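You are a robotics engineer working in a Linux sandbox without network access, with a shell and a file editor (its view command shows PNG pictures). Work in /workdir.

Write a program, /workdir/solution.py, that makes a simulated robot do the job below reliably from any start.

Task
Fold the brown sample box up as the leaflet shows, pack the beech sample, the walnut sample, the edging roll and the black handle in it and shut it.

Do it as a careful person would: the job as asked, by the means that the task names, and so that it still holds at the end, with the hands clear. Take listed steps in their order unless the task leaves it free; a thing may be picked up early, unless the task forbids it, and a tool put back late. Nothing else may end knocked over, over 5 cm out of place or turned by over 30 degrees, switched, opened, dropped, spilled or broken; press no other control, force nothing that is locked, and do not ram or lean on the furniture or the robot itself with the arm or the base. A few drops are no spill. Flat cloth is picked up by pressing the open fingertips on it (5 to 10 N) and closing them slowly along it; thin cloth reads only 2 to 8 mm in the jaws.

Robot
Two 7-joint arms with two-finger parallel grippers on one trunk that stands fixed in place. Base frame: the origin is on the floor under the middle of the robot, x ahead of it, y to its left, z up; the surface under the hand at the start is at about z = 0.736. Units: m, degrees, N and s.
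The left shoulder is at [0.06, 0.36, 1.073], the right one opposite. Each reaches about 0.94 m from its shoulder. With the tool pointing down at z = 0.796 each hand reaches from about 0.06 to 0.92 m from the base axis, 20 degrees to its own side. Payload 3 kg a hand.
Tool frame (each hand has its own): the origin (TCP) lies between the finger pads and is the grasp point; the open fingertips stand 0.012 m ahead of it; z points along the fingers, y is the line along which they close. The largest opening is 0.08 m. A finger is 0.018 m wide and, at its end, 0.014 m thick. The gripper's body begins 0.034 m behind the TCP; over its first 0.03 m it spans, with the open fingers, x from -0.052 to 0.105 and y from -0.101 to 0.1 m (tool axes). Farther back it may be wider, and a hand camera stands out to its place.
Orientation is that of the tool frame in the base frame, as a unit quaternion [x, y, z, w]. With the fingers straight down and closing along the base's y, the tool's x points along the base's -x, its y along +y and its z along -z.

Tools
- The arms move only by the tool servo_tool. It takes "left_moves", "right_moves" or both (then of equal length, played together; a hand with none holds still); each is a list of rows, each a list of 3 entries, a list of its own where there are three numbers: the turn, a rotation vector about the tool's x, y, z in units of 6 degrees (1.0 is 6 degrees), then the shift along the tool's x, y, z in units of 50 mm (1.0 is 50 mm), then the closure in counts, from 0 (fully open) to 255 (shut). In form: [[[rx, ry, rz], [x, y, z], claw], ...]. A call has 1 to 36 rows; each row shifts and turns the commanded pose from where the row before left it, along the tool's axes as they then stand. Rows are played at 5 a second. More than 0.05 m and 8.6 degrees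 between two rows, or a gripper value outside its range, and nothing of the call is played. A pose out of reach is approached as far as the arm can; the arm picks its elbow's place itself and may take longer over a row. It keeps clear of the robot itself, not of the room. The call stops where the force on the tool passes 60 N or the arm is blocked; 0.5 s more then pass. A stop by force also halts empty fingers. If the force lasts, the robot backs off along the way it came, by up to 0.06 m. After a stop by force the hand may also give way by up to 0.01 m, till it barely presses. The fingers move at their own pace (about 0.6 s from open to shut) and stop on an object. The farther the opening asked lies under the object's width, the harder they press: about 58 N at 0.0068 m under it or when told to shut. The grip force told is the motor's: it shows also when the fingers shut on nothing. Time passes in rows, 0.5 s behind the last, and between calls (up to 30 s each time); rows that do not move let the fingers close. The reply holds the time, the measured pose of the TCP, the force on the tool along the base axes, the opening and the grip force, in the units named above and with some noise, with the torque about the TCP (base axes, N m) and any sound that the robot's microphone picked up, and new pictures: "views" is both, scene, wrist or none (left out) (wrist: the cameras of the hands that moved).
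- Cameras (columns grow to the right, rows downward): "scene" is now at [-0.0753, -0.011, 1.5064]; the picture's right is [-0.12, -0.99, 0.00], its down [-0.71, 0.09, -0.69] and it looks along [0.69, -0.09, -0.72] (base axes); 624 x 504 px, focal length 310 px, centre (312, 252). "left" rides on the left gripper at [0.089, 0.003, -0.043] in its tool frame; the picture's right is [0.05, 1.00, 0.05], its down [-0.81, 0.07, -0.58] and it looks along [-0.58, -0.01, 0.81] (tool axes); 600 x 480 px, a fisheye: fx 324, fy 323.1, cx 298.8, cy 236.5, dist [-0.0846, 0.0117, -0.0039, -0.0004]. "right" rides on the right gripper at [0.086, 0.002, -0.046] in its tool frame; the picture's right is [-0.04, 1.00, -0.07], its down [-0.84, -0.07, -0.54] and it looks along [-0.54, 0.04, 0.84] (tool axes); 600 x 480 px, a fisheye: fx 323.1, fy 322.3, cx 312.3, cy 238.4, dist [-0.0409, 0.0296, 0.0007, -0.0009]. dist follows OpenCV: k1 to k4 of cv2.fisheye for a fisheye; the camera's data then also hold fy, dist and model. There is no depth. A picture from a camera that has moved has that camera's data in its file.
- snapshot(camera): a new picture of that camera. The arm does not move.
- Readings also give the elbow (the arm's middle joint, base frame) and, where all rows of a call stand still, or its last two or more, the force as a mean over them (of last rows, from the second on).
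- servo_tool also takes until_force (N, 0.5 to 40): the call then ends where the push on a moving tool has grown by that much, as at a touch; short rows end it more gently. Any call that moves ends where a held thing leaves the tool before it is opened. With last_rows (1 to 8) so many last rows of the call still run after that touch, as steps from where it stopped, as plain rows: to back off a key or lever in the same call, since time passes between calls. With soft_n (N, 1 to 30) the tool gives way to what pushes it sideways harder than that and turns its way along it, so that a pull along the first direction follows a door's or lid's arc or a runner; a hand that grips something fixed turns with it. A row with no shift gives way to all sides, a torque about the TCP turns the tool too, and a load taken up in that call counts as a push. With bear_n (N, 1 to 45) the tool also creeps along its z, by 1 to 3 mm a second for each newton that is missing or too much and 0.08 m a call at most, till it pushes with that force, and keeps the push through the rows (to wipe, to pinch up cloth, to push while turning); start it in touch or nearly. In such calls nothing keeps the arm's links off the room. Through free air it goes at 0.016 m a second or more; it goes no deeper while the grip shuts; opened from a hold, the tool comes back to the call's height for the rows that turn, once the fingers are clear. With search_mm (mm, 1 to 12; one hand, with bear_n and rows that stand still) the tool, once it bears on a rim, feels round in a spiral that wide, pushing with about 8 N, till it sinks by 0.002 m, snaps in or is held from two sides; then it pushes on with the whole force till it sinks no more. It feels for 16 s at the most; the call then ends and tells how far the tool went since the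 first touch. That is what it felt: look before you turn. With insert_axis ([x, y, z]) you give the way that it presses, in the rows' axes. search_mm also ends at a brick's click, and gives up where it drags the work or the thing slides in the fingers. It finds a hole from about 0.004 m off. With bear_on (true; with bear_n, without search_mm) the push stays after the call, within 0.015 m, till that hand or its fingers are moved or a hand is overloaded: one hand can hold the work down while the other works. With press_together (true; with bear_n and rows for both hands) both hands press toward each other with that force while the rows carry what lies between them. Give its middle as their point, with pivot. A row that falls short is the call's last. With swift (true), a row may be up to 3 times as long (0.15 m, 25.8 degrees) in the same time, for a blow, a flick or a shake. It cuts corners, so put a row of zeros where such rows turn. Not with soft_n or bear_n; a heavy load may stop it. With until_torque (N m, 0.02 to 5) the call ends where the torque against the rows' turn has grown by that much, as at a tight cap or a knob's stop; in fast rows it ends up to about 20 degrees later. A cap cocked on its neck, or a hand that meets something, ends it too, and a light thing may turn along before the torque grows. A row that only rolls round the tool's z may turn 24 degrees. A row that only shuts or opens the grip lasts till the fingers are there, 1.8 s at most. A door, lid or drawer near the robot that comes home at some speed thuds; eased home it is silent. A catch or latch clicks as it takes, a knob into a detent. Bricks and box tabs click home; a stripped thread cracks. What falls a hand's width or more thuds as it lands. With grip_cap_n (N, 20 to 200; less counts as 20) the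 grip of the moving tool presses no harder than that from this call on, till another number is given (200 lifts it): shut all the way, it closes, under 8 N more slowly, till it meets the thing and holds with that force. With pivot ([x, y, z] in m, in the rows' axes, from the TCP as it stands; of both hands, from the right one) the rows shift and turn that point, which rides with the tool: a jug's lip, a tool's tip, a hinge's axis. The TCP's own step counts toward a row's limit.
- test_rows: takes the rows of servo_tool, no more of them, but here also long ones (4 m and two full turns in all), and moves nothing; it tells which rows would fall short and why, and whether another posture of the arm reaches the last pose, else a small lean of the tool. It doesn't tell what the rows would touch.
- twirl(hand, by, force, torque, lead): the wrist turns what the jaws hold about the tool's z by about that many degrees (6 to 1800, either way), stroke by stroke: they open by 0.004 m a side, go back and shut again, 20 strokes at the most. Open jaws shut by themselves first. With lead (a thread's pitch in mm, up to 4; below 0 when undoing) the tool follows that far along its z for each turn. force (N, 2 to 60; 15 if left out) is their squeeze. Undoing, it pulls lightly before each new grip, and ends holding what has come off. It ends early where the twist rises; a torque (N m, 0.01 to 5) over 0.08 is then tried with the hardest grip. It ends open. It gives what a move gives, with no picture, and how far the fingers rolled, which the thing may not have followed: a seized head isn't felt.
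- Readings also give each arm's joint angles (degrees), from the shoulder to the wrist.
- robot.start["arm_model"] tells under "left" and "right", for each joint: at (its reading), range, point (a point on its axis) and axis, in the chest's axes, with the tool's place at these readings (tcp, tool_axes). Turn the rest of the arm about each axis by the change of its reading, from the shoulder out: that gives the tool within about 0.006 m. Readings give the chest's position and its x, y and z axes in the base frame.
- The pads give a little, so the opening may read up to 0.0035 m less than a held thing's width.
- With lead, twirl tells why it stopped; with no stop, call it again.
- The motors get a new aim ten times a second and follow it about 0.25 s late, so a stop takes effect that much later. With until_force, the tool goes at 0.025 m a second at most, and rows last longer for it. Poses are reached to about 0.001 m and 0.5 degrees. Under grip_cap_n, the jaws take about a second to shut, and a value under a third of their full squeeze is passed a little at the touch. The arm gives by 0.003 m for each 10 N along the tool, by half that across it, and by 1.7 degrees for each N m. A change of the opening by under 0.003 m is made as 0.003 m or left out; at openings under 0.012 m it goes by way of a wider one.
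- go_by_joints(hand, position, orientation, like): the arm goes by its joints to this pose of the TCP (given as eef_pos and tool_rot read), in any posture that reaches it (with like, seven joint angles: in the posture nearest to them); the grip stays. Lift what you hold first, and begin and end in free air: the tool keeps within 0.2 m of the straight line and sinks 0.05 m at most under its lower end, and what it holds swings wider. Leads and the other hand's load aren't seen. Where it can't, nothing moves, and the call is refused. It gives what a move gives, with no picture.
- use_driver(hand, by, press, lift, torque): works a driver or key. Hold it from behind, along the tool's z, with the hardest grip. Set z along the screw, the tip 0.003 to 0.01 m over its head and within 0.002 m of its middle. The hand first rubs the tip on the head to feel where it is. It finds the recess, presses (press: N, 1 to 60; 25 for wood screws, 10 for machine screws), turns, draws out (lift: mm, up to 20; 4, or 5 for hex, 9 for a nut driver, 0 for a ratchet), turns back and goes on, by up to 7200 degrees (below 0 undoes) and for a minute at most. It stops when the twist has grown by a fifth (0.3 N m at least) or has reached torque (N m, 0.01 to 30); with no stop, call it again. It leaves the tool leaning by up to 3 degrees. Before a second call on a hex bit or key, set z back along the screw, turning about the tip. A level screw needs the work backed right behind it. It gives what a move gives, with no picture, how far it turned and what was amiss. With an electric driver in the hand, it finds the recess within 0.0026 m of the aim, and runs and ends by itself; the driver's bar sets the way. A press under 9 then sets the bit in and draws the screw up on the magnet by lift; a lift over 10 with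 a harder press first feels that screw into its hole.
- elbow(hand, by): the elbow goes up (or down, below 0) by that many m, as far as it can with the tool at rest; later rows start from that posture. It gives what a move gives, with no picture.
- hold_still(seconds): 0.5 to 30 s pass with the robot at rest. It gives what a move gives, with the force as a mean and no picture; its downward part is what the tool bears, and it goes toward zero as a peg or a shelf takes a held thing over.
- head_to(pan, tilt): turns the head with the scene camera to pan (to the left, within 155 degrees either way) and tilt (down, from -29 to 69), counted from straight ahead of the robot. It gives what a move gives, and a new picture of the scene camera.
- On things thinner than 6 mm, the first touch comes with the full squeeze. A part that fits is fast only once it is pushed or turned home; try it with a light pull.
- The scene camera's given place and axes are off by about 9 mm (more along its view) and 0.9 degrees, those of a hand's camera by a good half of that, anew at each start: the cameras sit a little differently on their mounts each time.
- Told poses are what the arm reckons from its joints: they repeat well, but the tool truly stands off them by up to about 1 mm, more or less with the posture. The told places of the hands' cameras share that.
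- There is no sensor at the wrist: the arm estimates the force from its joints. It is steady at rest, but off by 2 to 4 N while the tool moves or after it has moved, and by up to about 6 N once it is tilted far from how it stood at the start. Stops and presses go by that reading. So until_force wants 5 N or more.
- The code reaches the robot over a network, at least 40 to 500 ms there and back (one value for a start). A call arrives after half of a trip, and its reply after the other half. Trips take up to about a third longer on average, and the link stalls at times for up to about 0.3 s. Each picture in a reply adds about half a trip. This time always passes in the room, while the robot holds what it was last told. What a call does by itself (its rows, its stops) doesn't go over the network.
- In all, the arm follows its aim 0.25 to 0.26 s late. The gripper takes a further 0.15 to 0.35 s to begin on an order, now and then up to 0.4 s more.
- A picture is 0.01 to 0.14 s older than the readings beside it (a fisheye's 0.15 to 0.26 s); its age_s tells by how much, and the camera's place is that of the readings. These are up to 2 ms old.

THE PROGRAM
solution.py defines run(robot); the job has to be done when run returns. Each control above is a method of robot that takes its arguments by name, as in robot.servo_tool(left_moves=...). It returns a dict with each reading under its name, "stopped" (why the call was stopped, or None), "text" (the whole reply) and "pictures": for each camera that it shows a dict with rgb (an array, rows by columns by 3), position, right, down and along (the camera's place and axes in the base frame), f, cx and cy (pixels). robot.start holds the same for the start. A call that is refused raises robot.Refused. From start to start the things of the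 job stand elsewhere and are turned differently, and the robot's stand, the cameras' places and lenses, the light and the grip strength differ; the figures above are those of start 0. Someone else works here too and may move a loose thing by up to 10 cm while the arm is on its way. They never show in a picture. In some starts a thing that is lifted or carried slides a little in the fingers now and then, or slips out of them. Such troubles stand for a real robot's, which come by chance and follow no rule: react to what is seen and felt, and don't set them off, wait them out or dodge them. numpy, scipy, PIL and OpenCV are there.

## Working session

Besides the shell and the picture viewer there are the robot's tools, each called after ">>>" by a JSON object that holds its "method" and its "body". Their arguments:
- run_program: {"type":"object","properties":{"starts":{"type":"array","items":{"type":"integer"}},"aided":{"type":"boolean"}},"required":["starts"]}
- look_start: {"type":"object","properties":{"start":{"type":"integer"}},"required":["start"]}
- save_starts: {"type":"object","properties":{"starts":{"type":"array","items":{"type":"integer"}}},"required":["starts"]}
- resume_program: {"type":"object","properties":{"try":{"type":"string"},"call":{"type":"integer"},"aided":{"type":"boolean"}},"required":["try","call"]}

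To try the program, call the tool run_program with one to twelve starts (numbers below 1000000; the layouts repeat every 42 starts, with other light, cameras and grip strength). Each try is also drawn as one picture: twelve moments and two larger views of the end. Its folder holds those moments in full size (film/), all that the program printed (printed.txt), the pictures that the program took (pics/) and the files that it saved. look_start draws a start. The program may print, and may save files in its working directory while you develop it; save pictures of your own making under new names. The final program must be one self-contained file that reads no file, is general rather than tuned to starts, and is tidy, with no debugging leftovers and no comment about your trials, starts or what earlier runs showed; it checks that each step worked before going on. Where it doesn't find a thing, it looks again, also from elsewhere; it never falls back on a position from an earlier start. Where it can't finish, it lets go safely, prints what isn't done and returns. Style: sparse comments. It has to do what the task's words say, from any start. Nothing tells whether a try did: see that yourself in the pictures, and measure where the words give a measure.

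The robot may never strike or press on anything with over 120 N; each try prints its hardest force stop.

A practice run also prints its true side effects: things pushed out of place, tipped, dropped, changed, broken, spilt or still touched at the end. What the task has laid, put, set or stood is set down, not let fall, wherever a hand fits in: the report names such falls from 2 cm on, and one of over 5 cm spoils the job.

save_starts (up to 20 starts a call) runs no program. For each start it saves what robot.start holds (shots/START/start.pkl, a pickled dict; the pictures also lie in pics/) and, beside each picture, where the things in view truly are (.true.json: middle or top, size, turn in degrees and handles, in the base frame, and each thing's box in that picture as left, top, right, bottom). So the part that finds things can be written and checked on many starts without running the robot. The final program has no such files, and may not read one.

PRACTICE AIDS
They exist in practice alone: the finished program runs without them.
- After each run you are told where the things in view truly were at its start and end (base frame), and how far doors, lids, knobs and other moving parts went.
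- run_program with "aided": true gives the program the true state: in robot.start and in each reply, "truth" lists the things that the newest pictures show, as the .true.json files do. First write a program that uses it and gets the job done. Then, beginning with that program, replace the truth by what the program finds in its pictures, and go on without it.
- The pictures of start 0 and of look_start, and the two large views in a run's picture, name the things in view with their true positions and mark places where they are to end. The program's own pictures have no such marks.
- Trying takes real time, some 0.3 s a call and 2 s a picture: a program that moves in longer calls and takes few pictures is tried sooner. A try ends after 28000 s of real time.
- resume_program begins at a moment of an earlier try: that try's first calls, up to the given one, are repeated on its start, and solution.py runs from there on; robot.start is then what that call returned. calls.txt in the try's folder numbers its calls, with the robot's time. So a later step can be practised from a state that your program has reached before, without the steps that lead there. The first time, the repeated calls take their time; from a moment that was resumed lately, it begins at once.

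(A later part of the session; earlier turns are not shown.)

```bash
cd /workdir && cat src/e_place.py src/z_dev.py
```

```text
class Workplace:
    """What is known of the box and the things round it, and the ways of finding it out."""

    def __init__(self, robot):
        self.rig = Rig(robot)
        self.left, self.right = self.rig.left, self.rig.right
        self.hands = {1: self.left, -1: self.right}
        self.box = pose((0, 0, 736))
        self.folds = dict.fromkeys(PANELS, 0.0)
        self.stand, self.items = None, {}

    @property
    def yaw(self):
        return wrap(heading(self.box), 60)

    def on_bench(self, x, y, yaw):
        return pose((x, y, self.box[2, 3]), rz(yaw))

    def at(self, point, R, jaw=None, tip=TIP):
        return self.box @ pose(point, R, tip), jaw

    def shift(self, hand, by, **options):
        hand.shift(self.box[:3, :3] @ np.array(by, float), **options)

    def height(self, hand, tip=TIP):
        return apply(hand.pose, tip)[2] - self.box[2, 3]

    def rise(self, hand, height=130):
        if self.height(hand) < height - 2:
            hand.shift(UP * (height + self.box[2, 3] - apply(hand.aim, TIP)[2]))

    def rest(self, *hands):
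        for hand in hands:
            self.rise(hand)
        self.rig.move({hand: hand.route(pose((440, 560 * hand.side, self.box[2, 3] + 260), down(180)), 80)
                       for hand in hands})

    def require(self, holds, problem):
        if not holds:
            raise Failed(problem)

    def touch(self, hand, spot, R, jaw=60, level=CARD):
        """Sets the fingertips on the card at a known level, which also tells the bench's height."""
        tip = (9 if R[2, 0] < -0.05 else 0, 0, 12)
        hand.move(self.at((*spot, level + 55), R, jaw, tip), self.at((*spot, level + 9), R, jaw, tip))
        hand.move(self.at((*spot, level - 3), R, jaw, tip), step=1.5)
        for _ in range(3):
            if hand.give[2] > 1.8:
                break
            hand.shift(-3 * UP, step=1.5)
        self.require(hand.give[2] > 1.8, 'the fingers did not meet the card')
        if level == CARD:
            self.box = pose(UP * (self.height(hand, tip) - CARD)) @ self.box

    def view(self, hand=None):
        camera, hidden = hand.name if hand else 'scene', []
        self.rig.wait(0.5)
        picture = self.rig.call('snapshot', camera=camera)['pictures'][camera]
        for other in (self.left, self.right):
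            blocks = finger_blocks(other.gap) + ([] if other is hand else BODY + BRACKET)
            hidden += [apply(other.pose, shell(*np.add(block, (-4, 4)), spacing=30)) for block in blocks]
        return View(picture, hand.mount if hand else np.eye(4), hidden)

    def hover(self, hand, point, azimuth, height=190):
        """A view from as nearly above the point as the arm comes with ease."""
        shoulder = apply(self.rig.chest, 1000 * hand.model['point'][0])[:2]
        way = np.minimum(point[:2], 700) - shoulder
        x, y = shoulder + way * min(1, 720 / np.linalg.norm(way))
        hand.travel(pose((x, y, self.box[2, 3] + height), down(azimuth), TIP), 80)
        return self.view(hand)

    def marks(self, view, names=PANELS, folds=None):
        return box_marks(folds or self.folds, apply(inverse(self.box), view.eye), names)

    def look(self, hand, *changed):
        """Finds the box by the panels that have not changed, then the fold angles of those that have."""
        view = self.view(hand)
        moving = {name: carried_by(name) for name in changed}
        marks = self.marks(view, [name for name in PANELS if name not in sum(moving.values(), [])])
        box, score = locate(view, marks, self.box, 18, 6, (-3, 0, 3), 4.0)
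        if score < 0.55:
            far, far_score = locate(view, marks, self.box, 120, 10, np.arange(-30, 31, 5), 5.0)
            if far_score > score + 0.15:
                box, score = far, far_score
        self.require(score > 0.35, 'the box is not where it should be')
        self.box = box

        def support(name, angle):
            marks = self.marks(view, [name] if name[0] == 'side' else moving[name], {**self.folds, name: angle})
            seen = agreement(view, moved(box, marks))
            return seen.sum() / (len(seen) + 4)

        for name in changed:
            angles = range(-40 if name[0] == 'ear' else 0, 125, 2)
            self.folds[name] = max(angles, key=lambda angle: support(name, angle))
        return score

    def find_box(self):
        """Finds the box roughly with the head's camera."""
        for pan, tilt in ((3, 48), (20, 52), (-14, 44)):
            self.rig.call('head_to', pan=pan, tilt=tilt)
            view = self.view()
            marks = box_marks(self.folds, 1000 * UP)
            box, score = locate(view, marks[marks[:, 6] == 0], self.on_bench(600, 120, 0), 300, 15,
                                np.arange(0, 360, 6), 3.0)
            if score > 0.4:
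                self.box = box
                return view
        raise Failed('the box was not found')

    def find_stand(self, scene, views):
        rough, _ = locate(scene, STAND_MARKS, self.on_bench(850, 150, 0), 300, 12, np.arange(-16, 17, 4), 2.0)
        view = max(views, key=lambda view: len(agreement(view, moved(rough, STAND_MARKS))))
        foot, score = locate(view, STAND_MARKS, rough, 48, 6, (-3, 0, 3), 3.0)
        self.require(score > 0.5, "the leaflet's stand was not found")
        self.stand = Block(foot @ pose(R=ry(27), at=(-100, 0, 0)), (200, 420, 297))

    def search(self, hand, views, names):
        """Looks for items in the views and returns the names of those that it did not find."""
        plan, missing = Plan(views, self.box[2, 3]), list(names)
        for name in names:
            taken = [self.stand] + [item for other, item in self.items.items() if other not in missing]
            item, score = search_item(views, plan, name, hand.card_colour,
                                      lambda place: clearance([place + 8 * UP], taken) > 4)
            if score > 0.52:
                self.items[name] = item
                missing.remove(name)
        return missing

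    def find_items(self, names, views=()):
        right, views = self.right, list(views)
        self.rest(self.left)
        self.rise(right)
        over_box = [(apply(self.box, (0, y, 0)), azimuth) for y, azimuth in ((10, 280), (-120, 200), (-60, 330))]
        further = [((660, -380), 215), ((640, -200), 270), ((420, -180), 300)]
        for spots in ([] if views else SURVEY_SPOTS, over_box, further):
            views += [self.hover(right, spot, azimuth, 200) for spot, azimuth in spots]
            names = self.search(right, views, names)
            if not names:
                return
        raise Failed(f'the {names[0]} was not found')

    def sees_item(self, hand, name):
        view = self.view(hand)
        item, score = fit_item(view, name, self.items[name].frame, hand.card_colour, 15, 30)
        if score > 0.5:
            self.items[name] = item
        return score > 0.5

    def find_item(self, hand, name):
        if not self.sees_item(hand, name):
            self.find_items([name])

    def survey(self):
        left, right = self.left, self.right
        self.rest(left, right)
        scene = self.find_box()
        views = {left: [self.hover(left, apply(self.box, (0, y, 0)), azimuth)
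                        for y, azimuth in ((160, 185), (-40, 185), (20, 35))]}
        self.box = max((locate(view, FLAT_MARKS, self.box @ flip, 45, 7.5, (-4, 0, 4), 4.0)
                        for view, flip in product(views[left], (pose(), pose((0, 140, 0), rz(180))))),
                       key=lambda found: found[1])[0]
        R = down(120 - self.yaw)
        left.travel(*self.at((0, 30, 45), R, 60))
        self.require(not left.lower(*self.at((0, 30, -35), R)), 'the fingers did not meet the card')
        self.box = pose(UP * (self.height(left) - CARD)) @ self.box
        self.touch(left, (0, 30), R)
        self.rest(left)
        spots = [(apply(self.box, (0, 120, 0)), 325), (apply(self.box, (0, -40, 0)), 215)] + SURVEY_SPOTS
        views[right] = [self.hover(right, spot, azimuth, 200) for spot, azimuth in spots]
        self.box, score = calibrate(views, self.box)
        self.require(score > 0.6, 'the cameras do not agree on the blank')
        for hand, own in views.items():
            hand.mount = own[0].mount
            hand.card_colour = Plan(own, self.box[2, 3]).colour_at(apply(self.box, shell((-70, 70), (-70, 70), (0, 1))))
        self.find_stand(scene, views[left] + views[right])
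        self.find_items(ITEMS, views[right])
        return score


# ---------------------------------------------------------------- development only
import os, pickle, time, glob, traceback, sys
from scipy.spatial import cKDTree
sys.path.insert(0,'/workdir'); sys.path.insert(0,'/workdir/dev')
from lib import true_pose
np.set_printoptions(precision=1,suppress=True,linewidth=200)
LOG=['log.txt']
def log(*a):
    with open(LOG[0],'a') as f: print(*a,file=f)
TN={'right side':('side',1),'left side':('side',-1),'right front ear':('ear',1,-1),'left front ear':('ear',-1,-1),'right back ear':('ear',1,1),'left back ear':('ear',-1,1),'front wall':'front','wall top':'top','inner wall':'inner','back wall':'back','lid':'lid','right lid wing':('wing',1),'left lid wing':('wing',-1),'lid flap':'flap'}
def short(k): return k if isinstance(k,str) else k[0]+''.join('+' if v>0 else '-' for v in k[1:])
def true_item(t,z):
    s=1000*np.array(t['size']); s=(s[1],s[2],s[0]) if 'handle' in t['name'] else (s[1],s[0],s[2])
    return Block(pose((*(1000*np.array(t['centre'][:2])),z),rz(t['yaw']+90)),s)
def stand_block(x,y,yaw,z): return Block(pose((x,y,z),rz(yaw)@ry(27),(-100,0,0)),(200,420,297))
def true_stand(t,z):
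    yaw=t['yaw']+90; c,s=cs(yaw); return stand_block(1000*t['centre'][0]-96*c,1000*t['centre'][1]-96*s,yaw,z)
def arm_balls(h,q):
    T,P,A=h.forward(q); f=A[4]*np.sign(A[4]@(P[4]-P[3])); z=T[:3,2]
    side=A[5]*np.sign(A[5]@np.cross(P[6]-P[5],z))*-h.side
    seg=lambda a,b,r:np.c_[np.linspace(a,b,6),np.full(6,r)]
    G=apply(T,gripper_points(h.jaw))[::3]
    return np.r_[seg(P[3]-A[3]*60,P[3]+A[3]*60,60),seg(P[4]-f*310,P[4]-f*210,60),seg(P[4]-f*200+side*60,P[4]+side*85,35),seg(P[5]-side*10,P[5]+side*70,50),seg(P[6]-z*150,P[6]-z*20,47)]
NARROW=np.concatenate([shell(*b) for b in BODY[:3]+BRACKET])
def gpts(j): return np.concatenate([NARROW]+[shell(*b) for b in finger_blocks(j)])
class DevRig(Rig):
    def __init__(s,robot):
        super().__init__(robot); s.n=0; s.T={}; s.seen={}; s.old={}; s.worst={}; s.note(robot.start); s.job=None; s.trace=[]
    def note(s,rep):
        for t in rep.get('truth') or []: s.T[t['name']]=t; s.seen[t['name']]=s.n
        if rep.get('truth'): s.trep=rep
    def true_folds(s): return {v:s.T['brown sample box '+k]['now'] for k,v in TN.items() if s.seen.get('brown sample box '+k)==s.n}
    def call(s,tool,**kw):
        s.n+=1; rep=super().call(tool,**kw); s.note(rep)
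        for l in rep['text'].split('\n'):
            if 'out of reach' in l and 'short by' in l: log('  !',s.n,l[:10],l[58:170])
            if 'heard' in l: log('  !',s.n,l[:100])
        if rep.get('stopped'): log('  !',s.n,'STOP',rep['stopped'][:120])
        if s.job:
            j=s.job; R=j.box[:3,:3].T; out='%d %s %s t%.0f'%(s.n,[f.name for f in traceback.extract_stack() if f.name not in('call','move','shift','grip','wait','<lambda>')][-1],tool[:5],s.reply['time_s'])
            def ch(k,v,tol):
                if k in s.old and np.max(np.abs(np.array(v)-s.old[k]))<tol: return False
                s.old[k]=np.array(v); return True
            out+=''.join(' %s=%.0f'%(short(k),v) for k,v in s.true_folds().items() if ch(k,v,1.5))
            if s.seen.get('brown sample box')==s.n:
                t=s.T['brown sample box']; v=[*apply(inverse(j.box),1000*np.array(t['centre'])),wrap(t['yaw']-j.yaw),t['tilt']]
                if ch('box',v,1.5): out+=' box %.0f %.0f %.0f y%.0f t%.0f'%tuple(v)
            for h in (s.left,s.right):
                if ch(h.name+'e',R@h.give,1.2): out+=' %s:e %.1f %.1f %.1f'%(h.name[0],*(R@h.give))
                if ch(h.name+'F',R@h.force,4): out+=' %s:F %.0f %.0f %.0f'%(h.name[0],*(R@h.force))
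                if ch(h.name+'g',h.gap,0.4) and abs(h.gap-h.jaw)>1.8: out+=' %s:g%.1f'%(h.name[0],h.gap)
            with open(LOG[0].replace('log','trace'),'a') as f: print(out,file=f)
            a,b=arm_balls(s.left,s.left.joints),arm_balls(s.right,s.right.joints)
            s.low('arms',(np.linalg.norm(a[:,None,:3]-b[None,:,:3],axis=2)-a[:,3:]-b[:,3]).min())
            for h in (s.left,s.right): s.low('elbow',(h.forward(h.joints)[1][3][2]-j.box[2,3])/5); s.low('q5',-abs(h.joints[4]))
        return rep
    def low(s,k,v):
        if v<s.worst.get(k,(1e9,))[0]: s.worst[k]=(round(float(v)),s.n)
    def move(s,paths,**kw):
        if s.job:
            cur={h:(h.aim,h.jaw) for h in (s.left,s.right)}
            for i in range(max(map(len,paths.values()))):
                new=dict(cur)
                for h,p in paths.items(): w=p[min(i,len(p)-1)]; new[h]=(w[0],cur[h][1] if w[1] is None else w[1])
                n=1+int(max(np.linalg.norm(new[h][0][:3,3]-cur[h][0][:3,3])+2*np.linalg.norm(turn_vector((inverse(new[h][0])@cur[h][0])[:3,:3])) for h in cur)/40)
                for t in np.linspace(0,1,n+1)[1:]:
                    G=[apply(blend(cur[h][0],new[h][0],t),gpts(new[h][1])[::2]) for h in cur]
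                    if np.linalg.norm(G[0].mean(0)-G[1].mean(0))<300: s.low('grips',cKDTree(G[0]).query(G[1],distance_upper_bound=40)[0].min().clip(0,99))
                    for g in G:
                        s.low('body',g[:len(NARROW)//2,2].min()-s.job.box[2,3])
                        if s.job.stand: s.low('stand',s.job.stand.distance(g))
                        if s.job.items and 'pack' not in s.job.stage and 'room' not in s.job.stage and 'shut' not in s.job.stage: s.low('items',clearance(g,s.job.items.values()))
                cur=new
        return super().move(paths,**kw)
RealRig=Rig; Rig=DevRig
class DevJob(Job):
    stage=''; res=[]; panels=()
    def view(s,hand=None):
        v=super().view(hand); rig=s.rig; kind=[f.name for f in traceback.extract_stack() if f.name not in('view','<listcomp>','<lambda>')][-1]
        pic=dict(v.lens,rgb=cv2.imencode('.png',v.lens['rgb'])[1]); os.makedirs('looks',exist_ok=True); s.truth=rig.trep['truth'] if rig.seen and max(rig.seen.values())==rig.n else None
        pickle.dump(dict(kind=kind,stage=s.stage,hand=hand and hand.name,pic=pic,panels=s.panels,card=hand and hand.card_colour,mount=v.mount,poses={h.name:(h.pose,h.gap) for h in (s.left,s.right)},box=s.box,folds=dict(s.folds),items={k:(b.frame,b.size) for k,b in s.items.items()},truth=s.truth,T=rig.T),open('looks/%03d.pkl'%rig.n,'wb'))
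        return v
    def box_err(s):
        x=s.truth and true_pose(dict(truth=s.truth))
        if x is None: return np.zeros(3)
        d=inverse(s.on_bench(1000*x[0],1000*x[1],x[2]))@s.box; return np.array([*d[:2,3],heading(d)])
    def look(s,hand,*panels):
        old=s.box; s.panels=panels; r=super().look(hand,*panels); e=s.box_err(); d=inverse(old)@s.box; f=s.rig.true_folds()
        if np.hypot(*d[:2,3])>8 or abs(heading(d))>3: log('  ',s.rig.n,'box moved',d[:2,3],round(heading(d),1))
        if np.hypot(*e[:2])>2.8 or abs(e[2])>1: log('  !',s.rig.n,'look err',e,'%.2f'%r)
        for k in panels:
            if abs(s.folds[k])>3 or abs(f.get(k,0))>3: s.res+=['%s=%.0f'%(short(k),s.folds[k])+('/%.0f'%f[k] if k in f else '')]
        if HELP and s.truth:
            s.folds.update({k:f[k] for k in panels if k in f})
            if np.hypot(*e[:2])>4: s.box=s.box@inverse(pose((*e[:2],0),rz(e[2])))
        return r
    def survey(s):
        r=super().survey(); t=s.rig.T.get('brown sample box')
        s.res=['%.2f'%r]+(['z %.1f'%(s.box[2,3]-1000*t['foot_top_z'][0]),s.box_err()] if t else [])
    def item_err(s,name,tag):
        if name not in s.rig.T: return
        t=true_item(s.rig.T[name],s.box[2,3]); e=inverse(t.frame)@s.items[name].frame; a=0 if 'roll' in name else wrap(heading(e),0,180)
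        if np.hypot(*e[:2,3])>(6 if tag=='see' else 12) or abs(a)>8: log('  !',s.rig.n,tag,name,'err',e[:2,3],round(a))
    def sees_item(s,hand,name):
        s.panels=name; r=super().sees_item(hand,name)
        if not r: log('  !',s.rig.n,name,'not seen')
        s.item_err(name,'see'); return r
    def search(s,hand,views,names):
        m=super().search(hand,views,names)
        if m: log('  !',s.rig.n,'missing',m)
        for n in names:
            if n not in m: s.item_err(n,'search')
        return m
    def stand_back(s):
        log('  FAILED',s.rig.n,sys.exc_info()[1])
        for c in ('scene','left','right'): s.rig.call('snapshot',camera=c)
        if not RETRY: raise RuntimeError('stop')
        super().stand_back()
HELP=False; RETRY=True
def run(robot,cls=None,until=None):
    job=(cls or DEVJOB)(robot); rig=job.rig; rig.job=job; first=0; t0=time.time(); st=robot.start
    key=lambda r:np.r_[r['left_eef_pos'],r['right_eef_pos'],r['time_s']/1000]
    if st['time_s']>1:
        d,f=min(((pickle.load(open(f,'rb')),f) for f in glob.glob('/workdir/runs/*/ck_*.pkl')),key=lambda x:np.linalg.norm(x[0]['key']-key(st)))
        log('resumed',f); first=d['step']; rig.n=d['n']; rig.T=d['T']; rig.clicks=d['clicks']
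        job.__dict__.update(d['job']); job.items={k:Block(*v) for k,v in d['items'].items()}; job.stand=Block(*d['stand'])
        for h in (job.left,job.right): h.aim,h.jaw,h.mount,h.card_colour=d[h.name]
    for i,(name,step) in enumerate(job.steps()):
        if i<first: continue
        if i>(until or UNTIL): break
        job.stage=name; job.res=[]; rig.worst={}; err=None
        try: err=job.attempt(step)
        except RuntimeError as e: err=e
        except Failed as e: err=e
        except Exception: err=traceback.format_exc()
        lim=dict(arms=30,grips=12,body=12,stand=8,items=6,elbow=50,q5=-130)
        log(i,name[-14:],'c%d t%.0f'%(rig.n+1,rig.reply['time_s']),*job.res,*['%s%s'%(k,v) for k,v in rig.worst.items() if v[0]<lim[k]])
        if err:
            log('FAILED',err)
            for c in ('scene','left','right'): rig.call('snapshot',camera=c)
            break
        rig.wait(0.5)
        if LOG[0]=='log.txt': pickle.dump(dict(key=key(rig.reply),step=i+1,n=rig.n,T=rig.T,clicks=rig.clicks,job={k:v for k,v in job.__dict__.items() if k not in('rig','left','right','hands','items','stand','bench_views')},items={k:(v.frame,v.size) for k,v in job.items.items()},stand=(job.stand.frame,job.stand.size),**{h.name:(h.aim,h.jaw,h.mount,h.card_colour) for h in (job.left,job.right)}),open('ck_%d.pkl'%i,'wb'))
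    log('real %.0f'%(time.time()-t0))
DEVJOB=DevJob; UNTIL=99
```

```bash
cd /workdir && sed -n 1,330p src/f_job.py
```

```text
SIDES_PLACE, FRONT_PLACE, WINGS_PLACE, LID_PLACE = (540, 110, 100), (500, 140, 128), (660, 100, 100), (550, 70, 10)
SLOTS = {'beech sample': (-16, 40, 274), 'walnut sample': (10, -28, 285),
         'edging roll': (51, 22, 207), 'black handle': (-53, -20, 282)}
DWELL = 7


def lid_point(back, lid, along, inward=0.0):
    (cb, sb), (c, s) = cs(back), cs(back + lid)
    return np.array([0, END_Y + WALL * cb + along * c - inward * s, CARD / 2 + WALL * sb + along * s + inward * c])


class Job(Workplace):
    # Holding and moving the box

    def hold(self, hand, spot, R, against=(0, 0), force=33, level=CARD):
        free = hand.force
        self.touch(hand, spot, R, level=level)
        hand.shift(-force / 3 * UP, step=4)
        felt = self.box[:3, :3].T @ hand.force
        deeper = np.clip((force - felt[2] + free[2]) / 2.5, -3, 19 - hand.give[2])
        self.shift(hand, (*(felt[:2] + 3 * np.array(against)) / 3.5, -deeper), step=3)

    def pinch(self, s, y, azimuth, lean=0, z=30):
        hand, R = self.hands[s], down(azimuth, lean)
        hand.move(self.at((s * 90, y, 80), R, 50), self.at((s * 90, y, 62), R, 50), step=20)
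        self.require(hand.lower(*self.at((s * 88, y, z), R)), 'the fingers did not pass the side wall')
        hand.move(self.at((s * SIDE_X, y, z), R, 25))
        hand.grip(0, grip_cap_n=30, may_stop=True)
        self.require(1 < hand.gap < 6, 'the side wall is not between the fingers')

    def let_go(self, hand, height=90):
        hand.grip(50, may_stop=True)
        self.rise(hand, height)

    def carry(self, place):
        hand, first, last = self.right, self.box, self.on_bench(*place)
        grasp = inverse(first) @ hand.aim
        count = 1 + int(max(abs(place[2] - self.yaw) / 4, np.linalg.norm(last[:3, 3] - first[:3, 3]) / 15))
        hand.move(*[(pose(UP) @ blend(first, last, k / count) @ grasp, None) for k in range(1, count + 1)],
                  may_stop=True)
        reached = hand.aim @ inverse(grasp)
        self.box = self.on_bench(*reached[:2, 3], heading(reached))

    def place_box(self, place):
        right, goal = self.right, self.on_bench(*place)
        for _ in range(4):
            if np.linalg.norm(self.box[:3, 3] - goal[:3, 3]) < 20 and abs(self.yaw - place[2]) < 5:
                return
            azimuth, y = (90, 30) if min(self.yaw, place[2]) > 75 else (270, -30)
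            self.rest(self.left)
            right.travel(*self.at((-70, y, 130), down(azimuth), 80))
            self.look(right)
            self.pinch(-1, y, azimuth, 10)
            if self.folds['side', 1] < 45:
                self.carry(self.first_place())
            self.carry(place)
            self.let_go(right)
            right.travel(*self.at((-50, y, 130), down(azimuth), 80))
            self.look(right)
        raise Failed('the box could not be moved into place')

    def first_place(self):
        return (np.interp(self.yaw, (60, 100, 145), (580, 540, 500)),
                np.interp(self.yaw, (20, 70, 110, 145), (150, 110, 110, 130)), self.yaw)

    def first_fold(self):
        """Where along the first side the right hand works and how it is turned; where and how the left holds."""
        if self.yaw > 90:
            return 50, 90, (55, -22), down(-30, 15)
        if self.yaw > 40:
            return -50, 90 if self.yaw > 75 else 270, (55, 28), down(30, 15)
        return -50, 270, (52, 68), down(60, 15)

    def slide_blank(self):
        """Draws the blank nearer under the fingertips if the first fold is out of reach."""
        left = self.left
        for _ in range(10):
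            self.hover(left, apply(self.box, (0, 30, 0)), 180, 150)
            self.look(left)
            along, azimuth, spot, R = self.first_fold()
            side = self.hinge(('side', -1), along, azimuth)
            holds = [self.at((*spot, z), R)[0] for z in (0, 130)]
            if (left.reaches(*holds) and self.right.reaches(side(65, 0)[0], side(0, 0)[0], side(-45, 0, 15)[0])
                    and self.stand.distance(apply(holds[0], BODY_POINTS)) > 8):
                return
            way = self.on_bench(*self.first_place())[:3, 3] - self.box[:3, 3]
            self.hold(left, (0, 30), down(180 - self.yaw, 10), force=22)
            left.shift(way * min(1, 60 / np.linalg.norm(way)), step=4)
            self.rise(left, 40)
        raise Failed('the blank lies out of reach')

    # Folding

    def hinge(self, name, along, azimuth):
        """Gives waypoints for the shut fingers' inner edge: (out from the crease, up, roll outward)."""
        _, crease, direction, _ = PANELS[name]
        frame = pose((crease[0] or along, crease[1] or along, 0), rz(direction))
        tip = (0, -14 * np.sign(cs(azimuth - direction)[1]), 12)
        return lambda out, up, roll=0: (self.box @ frame @ pose((out, 0, up), ry(roll) @ down(azimuth - direction), tip), 0)

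    def lever(self, hand, name, spot, width, squeeze):
        """Lifts a flat panel's edge by the friction of a fingertip pressed against it."""
        outward = self.box[:3, :3] @ rz(PANELS[name][2])[:, 0]
        hand.move(spot(width + 10, 25), spot(width + 10, 8), step=25)
        hand.move(spot(width + 10, -2), step=1.2)
        bench = self.height(hand)
        hand.move(spot(width + 7, bench - 0.5), step=3)
        free, reach = hand.force @ outward, width - 2
        for _ in range(6):
            hand.move(spot(reach, bench - 1), step=3)
            give = hand.give @ outward
            pressed = (give + (hand.force @ outward - free) / 3.4) / 2
            if pressed > squeeze:
                break
            reach -= squeeze + 0.9 - max(pressed, 0)
        crease, radius = reach + give - width, width - give

        def arc(angle, extra=0):
            c, s = cs(angle)
            return spot(crease + (radius + extra) * c + CARD * s, bench - 1.2 + (radius + extra) * s, 0.15 * angle)

        hand.move(*[arc(angle) for angle in range(6, 49, 6)], *[arc(48)] * 12)
        lifted = hand.give @ outward > 1
        hand.move(arc(36, 2), arc(26, 6), spot(crease + width + 6, 12, 8))
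        self.box = pose(crease * outward) @ self.box
        return lifted

    def fold_over(self, hand, spot, width, top, dwell=DWELL):
        """Pushes a lifted panel on to the angle `top` and keeps it there while the crease sets."""
        def push(angle):
            c, s = cs(angle)
            roll = np.interp(angle, (20, 50, 95, 125, 160), (14, 22, 26, 24, 17))
            return spot((width - 10) * c + 1.5 * s, 1.5 + (width - 10) * s - 1.5 * c, roll)

        hand.move(spot(width + 4, 6, 10), spot(width - 6, 7, 12), *map(push, np.linspace(20, top - 12, 9)), step=6)
        hand.move(push(top), step=3)
        self.rig.wait(dwell)
        hand.move(*map(push, np.linspace(top, top / 2, 5)), step=10)
        hand.move(spot(40, 40, 25), spot(45, 80, 10), spot(35, 110))

    def stand_up(self, hand, name, along, azimuth, width, top, least):
        middle = self.hinge(name, 220 if name[0] == 'wing' else along / 5, azimuth)
        spot = self.hinge(name, along, azimuth)
        hand.travel(*spot(width + 10, 110))
        self.look(hand, name)
        if self.folds[name] < 20:
            any(self.lever(hand, name, middle, width, squeeze) for squeeze in (3, 4, 5))
        self.fold_over(hand, spot, width, top)
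        self.folds[name] = 0.57 * top
        self.look(hand, name)
        self.require(self.folds[name] > least, 'the panel does not stand up')

    def fold_side(self, s):
        if s < 0:
            self.slide_blank()
            along, azimuth, spot, R = self.first_fold()
        else:
            self.place_box(SIDES_PLACE)
            along, azimuth, spot, R = -52, 90, (-40, 35), down(150)
        holder = self.hands[-s]
        holder.travel(*self.at((*spot, 130), R, 80))
        self.look(holder)
        self.hold(holder, spot, R, (s, 0))
        self.stand_up(self.hands[s], ('side', s), along, azimuth, WALL, 161, 78)
        self.folds['ear', s, 1] = self.folds['ear', s, -1] = -26
        self.shift(self.hands[s], (s * 60, 0, 0))
        self.rise(holder, 100)

    def fold_ear(self, s, e):
        hand, outward, top = self.hands[s], np.array([0.0, e, 0.0]), 153 + 3 * e
        c, sn = cs(86)
        upward, inward = np.array([s * c, 0, sn]), np.array([-s * sn, 0, c])

        def push(angle, up, roll, jaw, off=0, radius=43):
            c, sn = cs(angle)
            behind = 1.5 + off + 7 * abs(c) + 9 * abs(sn)
            point = (s * SIDE_X, e * EAR_Y, 1.5) + up * upward + radius * (c * outward + sn * inward)
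            return self.at(point + behind * (sn * outward - c * inward), ry(s * roll) @ down(90), jaw,
                           (0, -s * (jaw / 2 + 7), 12))

        def over(angle, up=25):
            return push(angle, up, 5, 52, radius=40)

        self.place_box(SIDES_PLACE)
        self.part_hands()
        self.rig.move({other: other.route(*self.at((side * 160, side * s * e * 90, 120), down(90), 50))
                       for side, other in self.hands.items()})
        self.left.settle()
        self.right.settle()
        self.look(self.hands[s * e])
        self.pinch(-s, -e * 45, 90)
        hand.move(push(-30, 85, 19, 0, 10), push(-30, 21, 19, 0, 10), step=20)
        hand.move(*[push(angle, 21, 19, 0) for angle in range(-30, 81, 10)])
        hand.move(push(88, 24, 8, 0), push(88, 24, 6, 26), *[push(88, 24, 5, 52)] * 2)
        hand.move(*map(over, np.linspace(100, top, 6)))
        self.rig.wait(DWELL)
        hand.move(*map(over, np.linspace(top, 60, 6)), over(60, 100))
        self.folds['ear', s, e] = 90
        self.let_go(self.hands[-s])
        self.part_hands()
        self.shift(self.hands[-s], (-s * 130, 0, 0))
        hand.move(self.at((s * 50, 10 + 35 * e, 130), down(90), 80))
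        self.look(hand, ('side', s), ('ear', s, e))
        self.require(self.folds['ear', s, e] > 70, 'the ear does not stay in')

    def part_hands(self):
        paths = {}
        for s, hand in self.hands.items():
            way = max(0, 170 - s * apply(inverse(self.box), hand.aim[:3, 3])[0])
            paths[hand] = [(pose(s * way * self.box[:3, 0]) @ hand.aim, None)]
        self.rig.move(paths)

    def fold_front(self):
        left, right = self.left, self.right
        self.place_box(FRONT_PLACE)
        right.travel(*self.at((-80, 45, 110), down(90, 20)))
        self.pinch(-1, 45, 90, 20)
        holding = right.aim

        def outer(x, y, z, roll, jaw):
            return self.at((x, y, z), rx(roll) @ down(0), jaw, (0, -jaw / 2 - 14, 12))

        def inner(y, z, roll, jaw, closed=None):
            return self.at((30, y, z), rx(roll) @ down(0), jaw if closed is None else closed, (0, jaw / 2, 12))

        def lift(by):
            return pose(self.box[:3, :3] @ (0.08 * max(by, 0), 0, by)) @ holding, None

        def wall(angle):
            radius, (c, s) = np.interp(angle, (15, 40, 60, 90), (93, 91, 91, 92)), cs(angle)
            return outer(np.interp(angle, (30, 90), (-18, 30)), -END_Y - radius * c, radius * s,
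                         min(30, 0.4 * angle + 17), np.interp(angle, (45, 85), (0, 44)))

        def rim(angle):
            c, s = cs(angle)
            return outer(30, -83 + 42 * s - 1.5 * c, 50.4 + 42 * c + 1.5 * s, 30, 44)

        left.travel(*self.at((40, -200, 120), down(0), 80))
        self.look(left)
        self.rig.move({left: [outer(-18, -195, 60, 20, 0), outer(-18, -195, 13, 20, 0)], right: [lift(0), lift(40)]},
                      step=15)
        left.move(outer(-18, -178, 13, 20, 0), step=5)
        self.rig.move({left: [outer(-18, -173, 22, 22, 0)], right: [lift(-4)]}, step=5)
        left.move(*map(wall, range(15, 86, 5)))
        left.move(*map(rim, range(6, 61, 6)))
        for step in ((-88, 38, 30, 44), (-86, 32, 26, 44), (-86, 30, 18, 44), (-86, 28, 10, 39), (-85, 26, 0, 34),
                     (-84, 20, 0, 28), (-84, 10, -3, 28)):
            left.move(inner(*step), step=6, swing=4, grip_cap_n=200)
            self.require(left.give[2] < 9, 'the inner wall jams')
        clicks = self.rig.clicks
        left.move(*[inner(-83, 10, -3, 20, 0)] * 3, may_stop=True)
        left.move(*[inner(-83, 10, 0, jaw, 0) for jaw in (14, 14, 14, 10, 10)], may_stop=True)
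        left.move(*[inner(-83, 10, 0, 10, 0)] * 3, grip_cap_n=20, may_stop=True)
        for z in (0, -4, -7, -10):
            left.move(inner(-83, z, 0, 10, 0), step=1.5, may_stop=True)
            if left.force[2] > 38:
                break
        left.grip(40, may_stop=True)
        self.require(self.rig.clicks > clicks, 'the tabs did not click home')
        self.folds.update(front=90, top=90, inner=90)
        self.rise(left)
        self.look(left)
        self.rest(left)
        self.let_go(right)

    def fold_wing(self, s):
        holder = self.hands[-s]
        spot, R = ((68, 200), down(0, 15)) if s < 0 else ((-45, 165), down(180, 15))
        self.place_box(WINGS_PLACE)
        self.part_hands()
        holder.travel(*self.at((*spot, 130), R, 80))
        self.look(holder)
        self.hold(holder, spot, R, (s, 0))
        self.stand_up(self.hands[s], ('wing', s), 240 + 5 * s, 90, 42.1, 158, 80)
        self.shift(self.hands[s], (s * 60, 0, 0))
        self.rise(holder)

    def fold_flap(self):
        left, right = self.left, self.right
        self.place_box(LID_PLACE)
        right.travel(*self.at((0, 150, 130), down(270), 80))
        self.look(right)
        self.hold(right, (0, 145), down(270, 10), (0, 1))
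        self.stand_up(left, 'flap', 0, 180, 41.9, 102, 40)
        self.shift(left, (0, 60, 20))
        self.rise(right)

    def behind_lid(self, back, lid, roll, along, jaw=0):
        """The left fingers under the lid: by their shanks while it is low, then by their tips."""
        R = rx(-roll) @ down(180)
        if back + lid + roll < 90:
            point = lid_point(back, lid, 155, -1.5) + (155 - along) * R[:, 2]
        else:
            point = lid_point(back, lid, along, -1.5)
        return self.at(point, R, jaw, (0, -13 - jaw / 2, 12))

    def lid_swing(self, back, jaw=0):
        return self.behind_lid(back, 0, np.interp(back, (25, 40), (50, 58)),
                               np.interp(back, (25, 45, 90), (140, 120, 85)), jaw)

    def fold_back(self):
        left, right = self.left, self.right
        self.place_box(LID_PLACE)
        right.travel(*self.at((-70, -20, 130), down(270), 80))
        self.look(right)
        self.pinch(-1, -40, 270, z=33)
        holding, edge = right.aim, apply(self.box, (0, -83, 0))

        def tipped(angle, waypoint):
            return pose(edge, turn(angle * self.box[:3, 0]), edge) @ waypoint[0], waypoint[1]

        def under(angle, back, lid, along):
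            return tipped(angle, self.behind_lid(back, lid, 58 + angle, along))

        self.rig.move({right: [tipped(angle, (holding, None)) for angle in range(4, 29, 4)],
                       left: [self.at((0, 330, 120), rx(-58) @ down(180), 0)]})
        left.move(under(28, -14, 0, 170), under(28, -14, 0, 140), under(28, -3, 0, 138), step=15)
        shares = np.linspace(0, 1, 9)[1:]
        self.rig.move({right: [tipped(28 - 28 * u, (holding, None)) for u in shares],
                       left: [under(28 - 28 * u, 43 * u - 3, 8 * u, 138 - 18 * u) for u in shares]}, step=5)
        right.shift(-3 * UP)
        left.move(*[self.behind_lid(back, 8, 58, np.interp(back, (40, 85), (120, 85))) for back in range(45, 91, 5)])
        self.rig.wait(DWELL)
        left.move(*map(self.lid_swing, range(90, 24, -5)))
        left.move(self.at((0, 340, 120), rx(-45) @ down(180)), self.at((0, 380, 130), down(180)))
        self.let_go(right, 130)
        self.folds['back'] = 42
        right.move(self.at((0, 10, 130), down(270), 80))
```

```bash
cd /workdir && sed -n 331,800p src/f_job.py
```

```text
        self.look(right, 'back')
        self.require(self.folds['back'] > 28, 'the back wall does not stay up')

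    # Packing

    def obstacles(self, name):
        blocks = [self.stand] + [item for other, item in self.items.items() if other != name]
        if self.folds['front'] > 45:
            walls = [(SIDE_X, 0, 4, 166), (-SIDE_X, 0, 4, 166), (0, -EAR_Y, 176, 10), (0, EAR_Y, 176, 4)]
            blocks += [Block(self.box @ pose((x, y, 0)), (length, width, 50)) for x, y, length, width in walls]
            blocks.append(Block(self.box @ pose((0, END_Y, 0), rx(self.folds['back']), (0, -165, 0)), (170, 170, 45)))
        return blocks

    def grasps(self, name, leans):
        """Yields (cost, pose in the item's frame, opening, width) for the ways to take an item."""
        length, width, height = self.items[name].size
        sides = [(0, width), (180, width)] + [(90, length), (270, length)] * bool(any(leans) and length < 70)
        skews = (0, 20, -20, 40, -40)[:1 if not any(leans) else 5 if name == 'black handle' else 3]
        ways = [(side + skew, (span + 18 * abs(cs(skew)[1])) / cs(skew)[0], abs(skew) / 2 + (span - width) / 2)
                for (side, span), skew in product(sides, skews)]
        if name == 'edging roll':
            ways = [(azimuth, width, 0) for azimuth in range(0, 360, 20)]
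        for (azimuth, span, cost), lean, spare in product(ways, leans, (30, 14)):
            for short in (0, 10) if lean < -20 and name != 'edging roll' else (0,):
                grasp = pose((0, 0, 0.36 * height), down(azimuth, lean), (9 * np.sign(lean), 0, 12))
                grasp[:2, 3] -= apply(grasp, (0, 0, 6))[:2] + short * np.array(cs(90 * round(azimuth / 90)))
                yield cost + abs(lean) / 2 + (spare < 20) * 4 + short, grasp, min(80, span + spare)

    def best_grasp(self, hand, name, leans=(0,)):
        item, options = self.items[name], []
        for cost, grasp, jaw in self.grasps(name, leans):
            T = item.frame @ grasp
            room = clearance(apply(T, gripper_points(jaw)), self.obstacles(name))
            if room > 1:
                twist = abs(wrap(heading(T) - hand.mid_azimuth))
                options.append((cost + 2 * max(0, 12 - room) + twist / 40, grasp, jaw))
        for _, grasp, jaw in sorted(options, key=lambda option: option[0]):
            if hand.reaches(item.frame @ grasp, self.above(item.frame @ grasp)):
                return grasp, jaw
        return None

    @staticmethod
    def above(T):
        return pose(30 * UP) @ T @ pose((0, 0, -70))

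    def work_zone(self):
        """Distance map (5 mm cells from x = 0, y = -700) to all that the box and the fingers will sweep."""
        outline = np.array([(*corner, 0) for panel in PANELS.values() for corner in panel[3]])
        stops = [self.box] + [self.on_bench(*place) for place in
                              (self.first_place(), SIDES_PLACE, FRONT_PLACE, WINGS_PLACE, LID_PLACE)]
        along = self.first_fold()[0]
        shapes = [apply(stops[0], [(-175, along - 12, 0), (-175, along + 12, 0), (0, along, 0)]),
                  apply(stops[4], [(-163, 193, 0), (-163, 217, 0), (0, 205, 0)])]
        for leg, (first, last) in enumerate(zip(stops, stops[1:])):
            shape = outline if leg < 3 else np.maximum(outline, (-200, -85, 0))
            shapes += [apply(blend(first, last, share), shape) for share in np.linspace(0, 1, 16)]
        free = np.ones((280, 240), np.uint8)
        for shape in shapes:
            cv2.fillConvexPoly(free, cv2.convexHull(np.round((shape[:, :2] + (0, 700)) / 5).astype(np.int32)), 0)
        distance = 5 * cv2.distanceTransform(free, cv2.DIST_L2, 5)
        return lambda points: map_coordinates(distance, [(points[:, 1] + 700) / 5, points[:, 0] / 5], order=1).min()

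    def parking(self, hand, name, grasp, zone):
        item, options = self.items[name], []
        rightmost = min([-185] + [other.place[1] for other in self.items.values()])
        fingers = apply(grasp, gripper_points(min(80, item.size[0] + 12)))
        twist = heading(grasp)
        for x in range(440, 790, 20):
            for y in np.arange(-80, rightmost - 1, -15):
                for azimuth in 180 - hand.side * np.arange(0, 226 if hand is self.left else 181, 45):
                    spot = Block(self.on_bench(x, y, azimuth - twist), item.size)
                    points = spot.points()
                    if zone(points) < 22:
                        continue
                    room = min(clearance(points, self.obstacles(name)) - 8,
                               clearance(apply(spot.frame, fingers), self.obstacles(name)))
                    if room > 4:
                        way = np.linalg.norm(spot.place - item.place)
                        turned = abs(azimuth - wrap(heading(item.frame @ grasp), hand.mid_azimuth))
                        options.append((way + turned / 3 + 6 * max(0, 30 - room), spot))
        for _, spot in sorted(options, key=lambda option: option[0]):
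            upright = pose(spot.place + (25, 0, 0), down(250), TIP)
            if hand.reaches(spot.frame @ grasp) and self.right.reaches(upright):
                return spot
        return None

    def pick(self, hand, name, leans=(0,)):
        """Takes an item, looking at it from above and once more from close by. Gives the grasp."""
        for _ in range(6):
            plan = self.best_grasp(hand, name, leans)
            self.require(plan, f'the {name} cannot be reached')
            before = self.items[name]
            self.rest(self.hands[-hand.side])
            self.rise(hand, 110)
            hand.travel(self.above(before.frame @ plan[0]), 80)
            self.find_item(hand, name)
            plan = self.best_grasp(hand, name, leans)
            if not plan or np.linalg.norm(self.above(self.items[name].frame @ plan[0])[:3, 3] - hand.aim[:3, 3]) > 60:
                continue
            item, (grasp, jaw) = self.items[name], plan
            T = item.frame @ grasp
            hand.move(*hand.route(self.above(T)), (T @ pose((0, 0, -26)), None), step=20)
            if self.sees_item(hand, name) and np.linalg.norm(self.items[name].place - item.place) < 9:
                self.items[name] = item
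                hand.grip(jaw)
                if hand.lower(T):
                    hand.grip(0, grip_cap_n=30, may_stop=True)
                    if hand.gap > 4:
                        hand.picked_at = T
                        return grasp
                    hand.grip(jaw)
            hand.move((self.above(T), None))
        raise Failed(f'the {name} could not be taken')

    def put(self, hand, T, lift):
        """Carries what the hand holds at that height over the bench and sets it down at T."""
        hand.move((pose(UP * (hand.picked_at[2, 3] + lift - hand.aim[2, 3])) @ hand.aim, None), step=15)
        hand.move(*hand.route(pose(UP * (hand.aim[2, 3] - T[2, 3])) @ T), step=25)
        self.require(hand.gap > 4, 'the item slipped from the fingers')
        hand.move((pose(22 * UP) @ T, None), step=12)
        hand.lower(pose(-0.5 * UP) @ T)
        hand.picked_at = None
        hand.grip(min(80, hand.gap + 9), may_stop=True)
        self.rise(hand, 100)

    def clear_bench(self, names=ITEMS):
        """Sets aside what lies in the way of the folding or too far off for an upright grasp."""
        zone, leans = self.work_zone(), (0, 12, 18, -15, -25, -35, -42)

        def can_move(hand, name):
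            plan = self.best_grasp(hand, name, leans)
            return plan and self.parking(hand, name, plan[0], zone)

        for _ in range(8):
            todo = [name for name in names if not self.best_grasp(self.right, name)
                    or self.folds['front'] < 45 and zone(self.items[name].points()) < 12]
            hand, name = next((job for job in product((self.right, self.left), todo) if can_move(*job)), (None, None))
            if name is None:
                break
            grasp = self.pick(hand, name, leans)
            spot = self.parking(hand, name, grasp, zone)
            self.require(spot, f'there is no room for the {name}')
            self.put(hand, spot.frame @ grasp, 68 if self.folds['front'] > 45 else 32)
            self.items[name] = spot
            hand.grip(80)
            self.find_item(hand, name)
        self.require(not todo, 'there is no room to fold the box')
        self.rest(self.right)

    def room_in_box(self, name):
        """How far an item keeps from the box's walls; below zero if it is not inside."""
        item = self.items[name]
        points = circle(item.place, item.size[0] / 2) if name == 'edging roll' else item.points()
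        return np.min((85, 73) - np.abs(apply(inverse(self.box), points)[:, :2]))

    def pack(self, name):
        hand = self.right
        self.place_box(LID_PLACE)
        if not self.best_grasp(hand, name):
            if self.room_in_box(name) > -4:
                return
            self.clear_bench([name])
        grasp = self.pick(hand, name)
        x, y, azimuth = SLOTS[name]
        spot = self.box @ pose((x, y, CARD), rz(azimuth - heading(grasp)))
        self.put(hand, spot @ grasp, 68)
        self.items[name] = Block(spot, self.items[name].size)
        hand.travel(*self.at((0, 10, 130), down(270), 80))
        self.look(hand)
        self.find_item(hand, name)
        self.require(self.room_in_box(name) > 2, f'the {name} does not lie clear inside the box')

    # Shutting

    def shut(self):
        left, right = self.left, self.right

        def cradle(angle):
            """The open left jaws astride the lid's crease: one finger on the back wall, one on the lid."""
            c, s = cs(180 - angle)
            roll = 180 - angle + np.degrees(np.arcsin((12.3 * c - 1.5 * s) / 80))
            return self.at((0, END_Y + 1.5, 40), rx(-roll) @ down(180), 80, (0, 40, 12))

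        def tuck(angle, flap, radius=31, off=1.5):
            c, s = cs(flap)
            point = lid_point(90, angle - 90, FLAP_Y - LID_Y) + (0, radius * c + off * s, radius * s - off * c)
            return self.at(point, down(270, 25), 0, (-9, 0, 12))

        self.place_box(LID_PLACE)
        right.travel(*self.at((0, -110, 130), down(270, 40), 60))
        self.hold(right, (0, -79), down(270, 40), force=12, level=WALL + CARD)
        left.settle()
        left.move(self.at((0, 340, 110), rx(-45) @ down(180), 0),
                  *[self.lid_swing(back, np.interp(back, (40, 80), (0, 80))) for back in range(25, 91, 5)])
        left.move(*[self.behind_lid(90, lid, 58, 84, 80) for lid in range(5, 31, 5)])
        left.move(*map(cradle, (125, 130, 135, 139)), step=6)
        self.rig.wait(3)
        self.shift(right, (0, 0, 8))
        right.move(self.at((0, -150, 90), down(270, 35), 80))
        left.move(*map(cradle, (144, 150, 155)), step=4)
        right.move(self.at((0, -200, 110), down(270, 25)))
        self.folds.update(back=90, lid=65)
        self.look(right)
        resting, crease = left.aim, apply(self.box, lid_point(90, 0, 0))
        _, y, z = self.box[:3, :3].T @ (apply(resting, (0, -40, 12)) - crease)
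        slope = np.degrees(np.arctan2(z - CARD / 2, y))

        def press(angle):
            return pose(crease, turn((angle - slope) * self.box[:3, 0]), crease) @ resting, None

        left.move(press(157), step=3)
        right.move(tuck(157, 200, off=12), step=20)
        right.move(*[tuck(157, flap) for flap in (210, 220, 230, 240, 250, 262)], step=4)
        for angle, flap, radius in ((160, 264, 31), (163, 266, 29), (166, 267, 22), (169, 267, 15)):
            self.rig.move({left: [press(angle)], right: [tuck(angle, flap, radius)]}, step=3)
            self.require(left.give[2] < 5, 'the lid jams')
        self.shift(right, (0, -30, 15))
        left.move(press(175), press(180), step=3)
        self.rig.wait(DWELL)
        self.shift(left, (0, 10, 25))
        self.rest(left)
        self.folds.update(lid=90, flap=90)
        right.travel(*self.at((0, -110, 130), down(270, 10), 80))
        self.rig.wait(5)
        self.look(right, 'lid')
        self.require(self.folds['lid'] > 84, 'the lid does not stay shut')
        self.rest(right)

    # The whole job

    def stand_back(self):
        """Sets down what is held, lets go of the box and takes both hands away."""
        for hand in sorted((self.left, self.right), key=self.height, reverse=True):
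            with suppress(Failed):
                if hand.picked_at is not None and hand.gap > 4:
                    self.put(hand, hand.picked_at, max(25, hand.aim[2, 3] - hand.picked_at[2, 3]))
            hand.picked_at = None
            with suppress(Failed):
                if hand.gap > hand.jaw + 1.5:
                    hand.grip(min(80, hand.gap + 25), may_stop=True)
                hand.move((hand.aim @ pose((0, 0, -50)), None), step=15)
                self.rest(hand)

    def find_box_again(self):
        if self.stand is None:
            return
        try:
            self.hover(self.right, self.box[:3, 3], 250, 230)
            self.look(self.right)
        except Failed:
            self.rest(self.right)
            self.find_box()
            self.hover(self.right, self.box[:3, 3], 250, 230)
            self.look(self.right)
        self.rest(self.right)

    def steps(self):
        yield 'finding the things', self.survey
        yield 'making room', self.clear_bench
        for s in (-1, 1):
            yield 'folding the sides', partial(self.fold_side, s)
        for s, e in ((-1, -1), (1, 1), (-1, 1), (1, -1)):
            yield 'folding the ears', partial(self.fold_ear, s, e)
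        yield 'folding the front wall', self.fold_front
        for s in (-1, 1):
            yield 'folding the lid wings', partial(self.fold_wing, s)
        yield 'folding the lid flap', self.fold_flap
        yield 'folding the back wall', self.fold_back
        for name in SLOTS:
            yield f'packing the {name}', partial(self.pack, name)
        yield 'shutting the box', self.shut

    def attempt(self, step):
        """Tries a step up to four times. Gives what went wrong last, or None once it has worked."""
        problem = None
        for _ in range(4):
            try:
                if problem:
                    self.find_box_again()
                step()
                return None
            except Failed as failure:
                problem = str(failure)
                self.stand_back()
        return problem


def run(robot):
    job = Job(robot)
    steps = list(job.steps())
    for index, (name, step) in enumerate(steps):
        problem = job.attempt(step)
        if problem:
            remaining = dict.fromkeys(title for title, _ in steps[index:])
            print(f'Stopped while {name}: {problem}. Not done: {", ".join(remaining)}.')
            return
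    print('The box is folded, packed and shut.')
```

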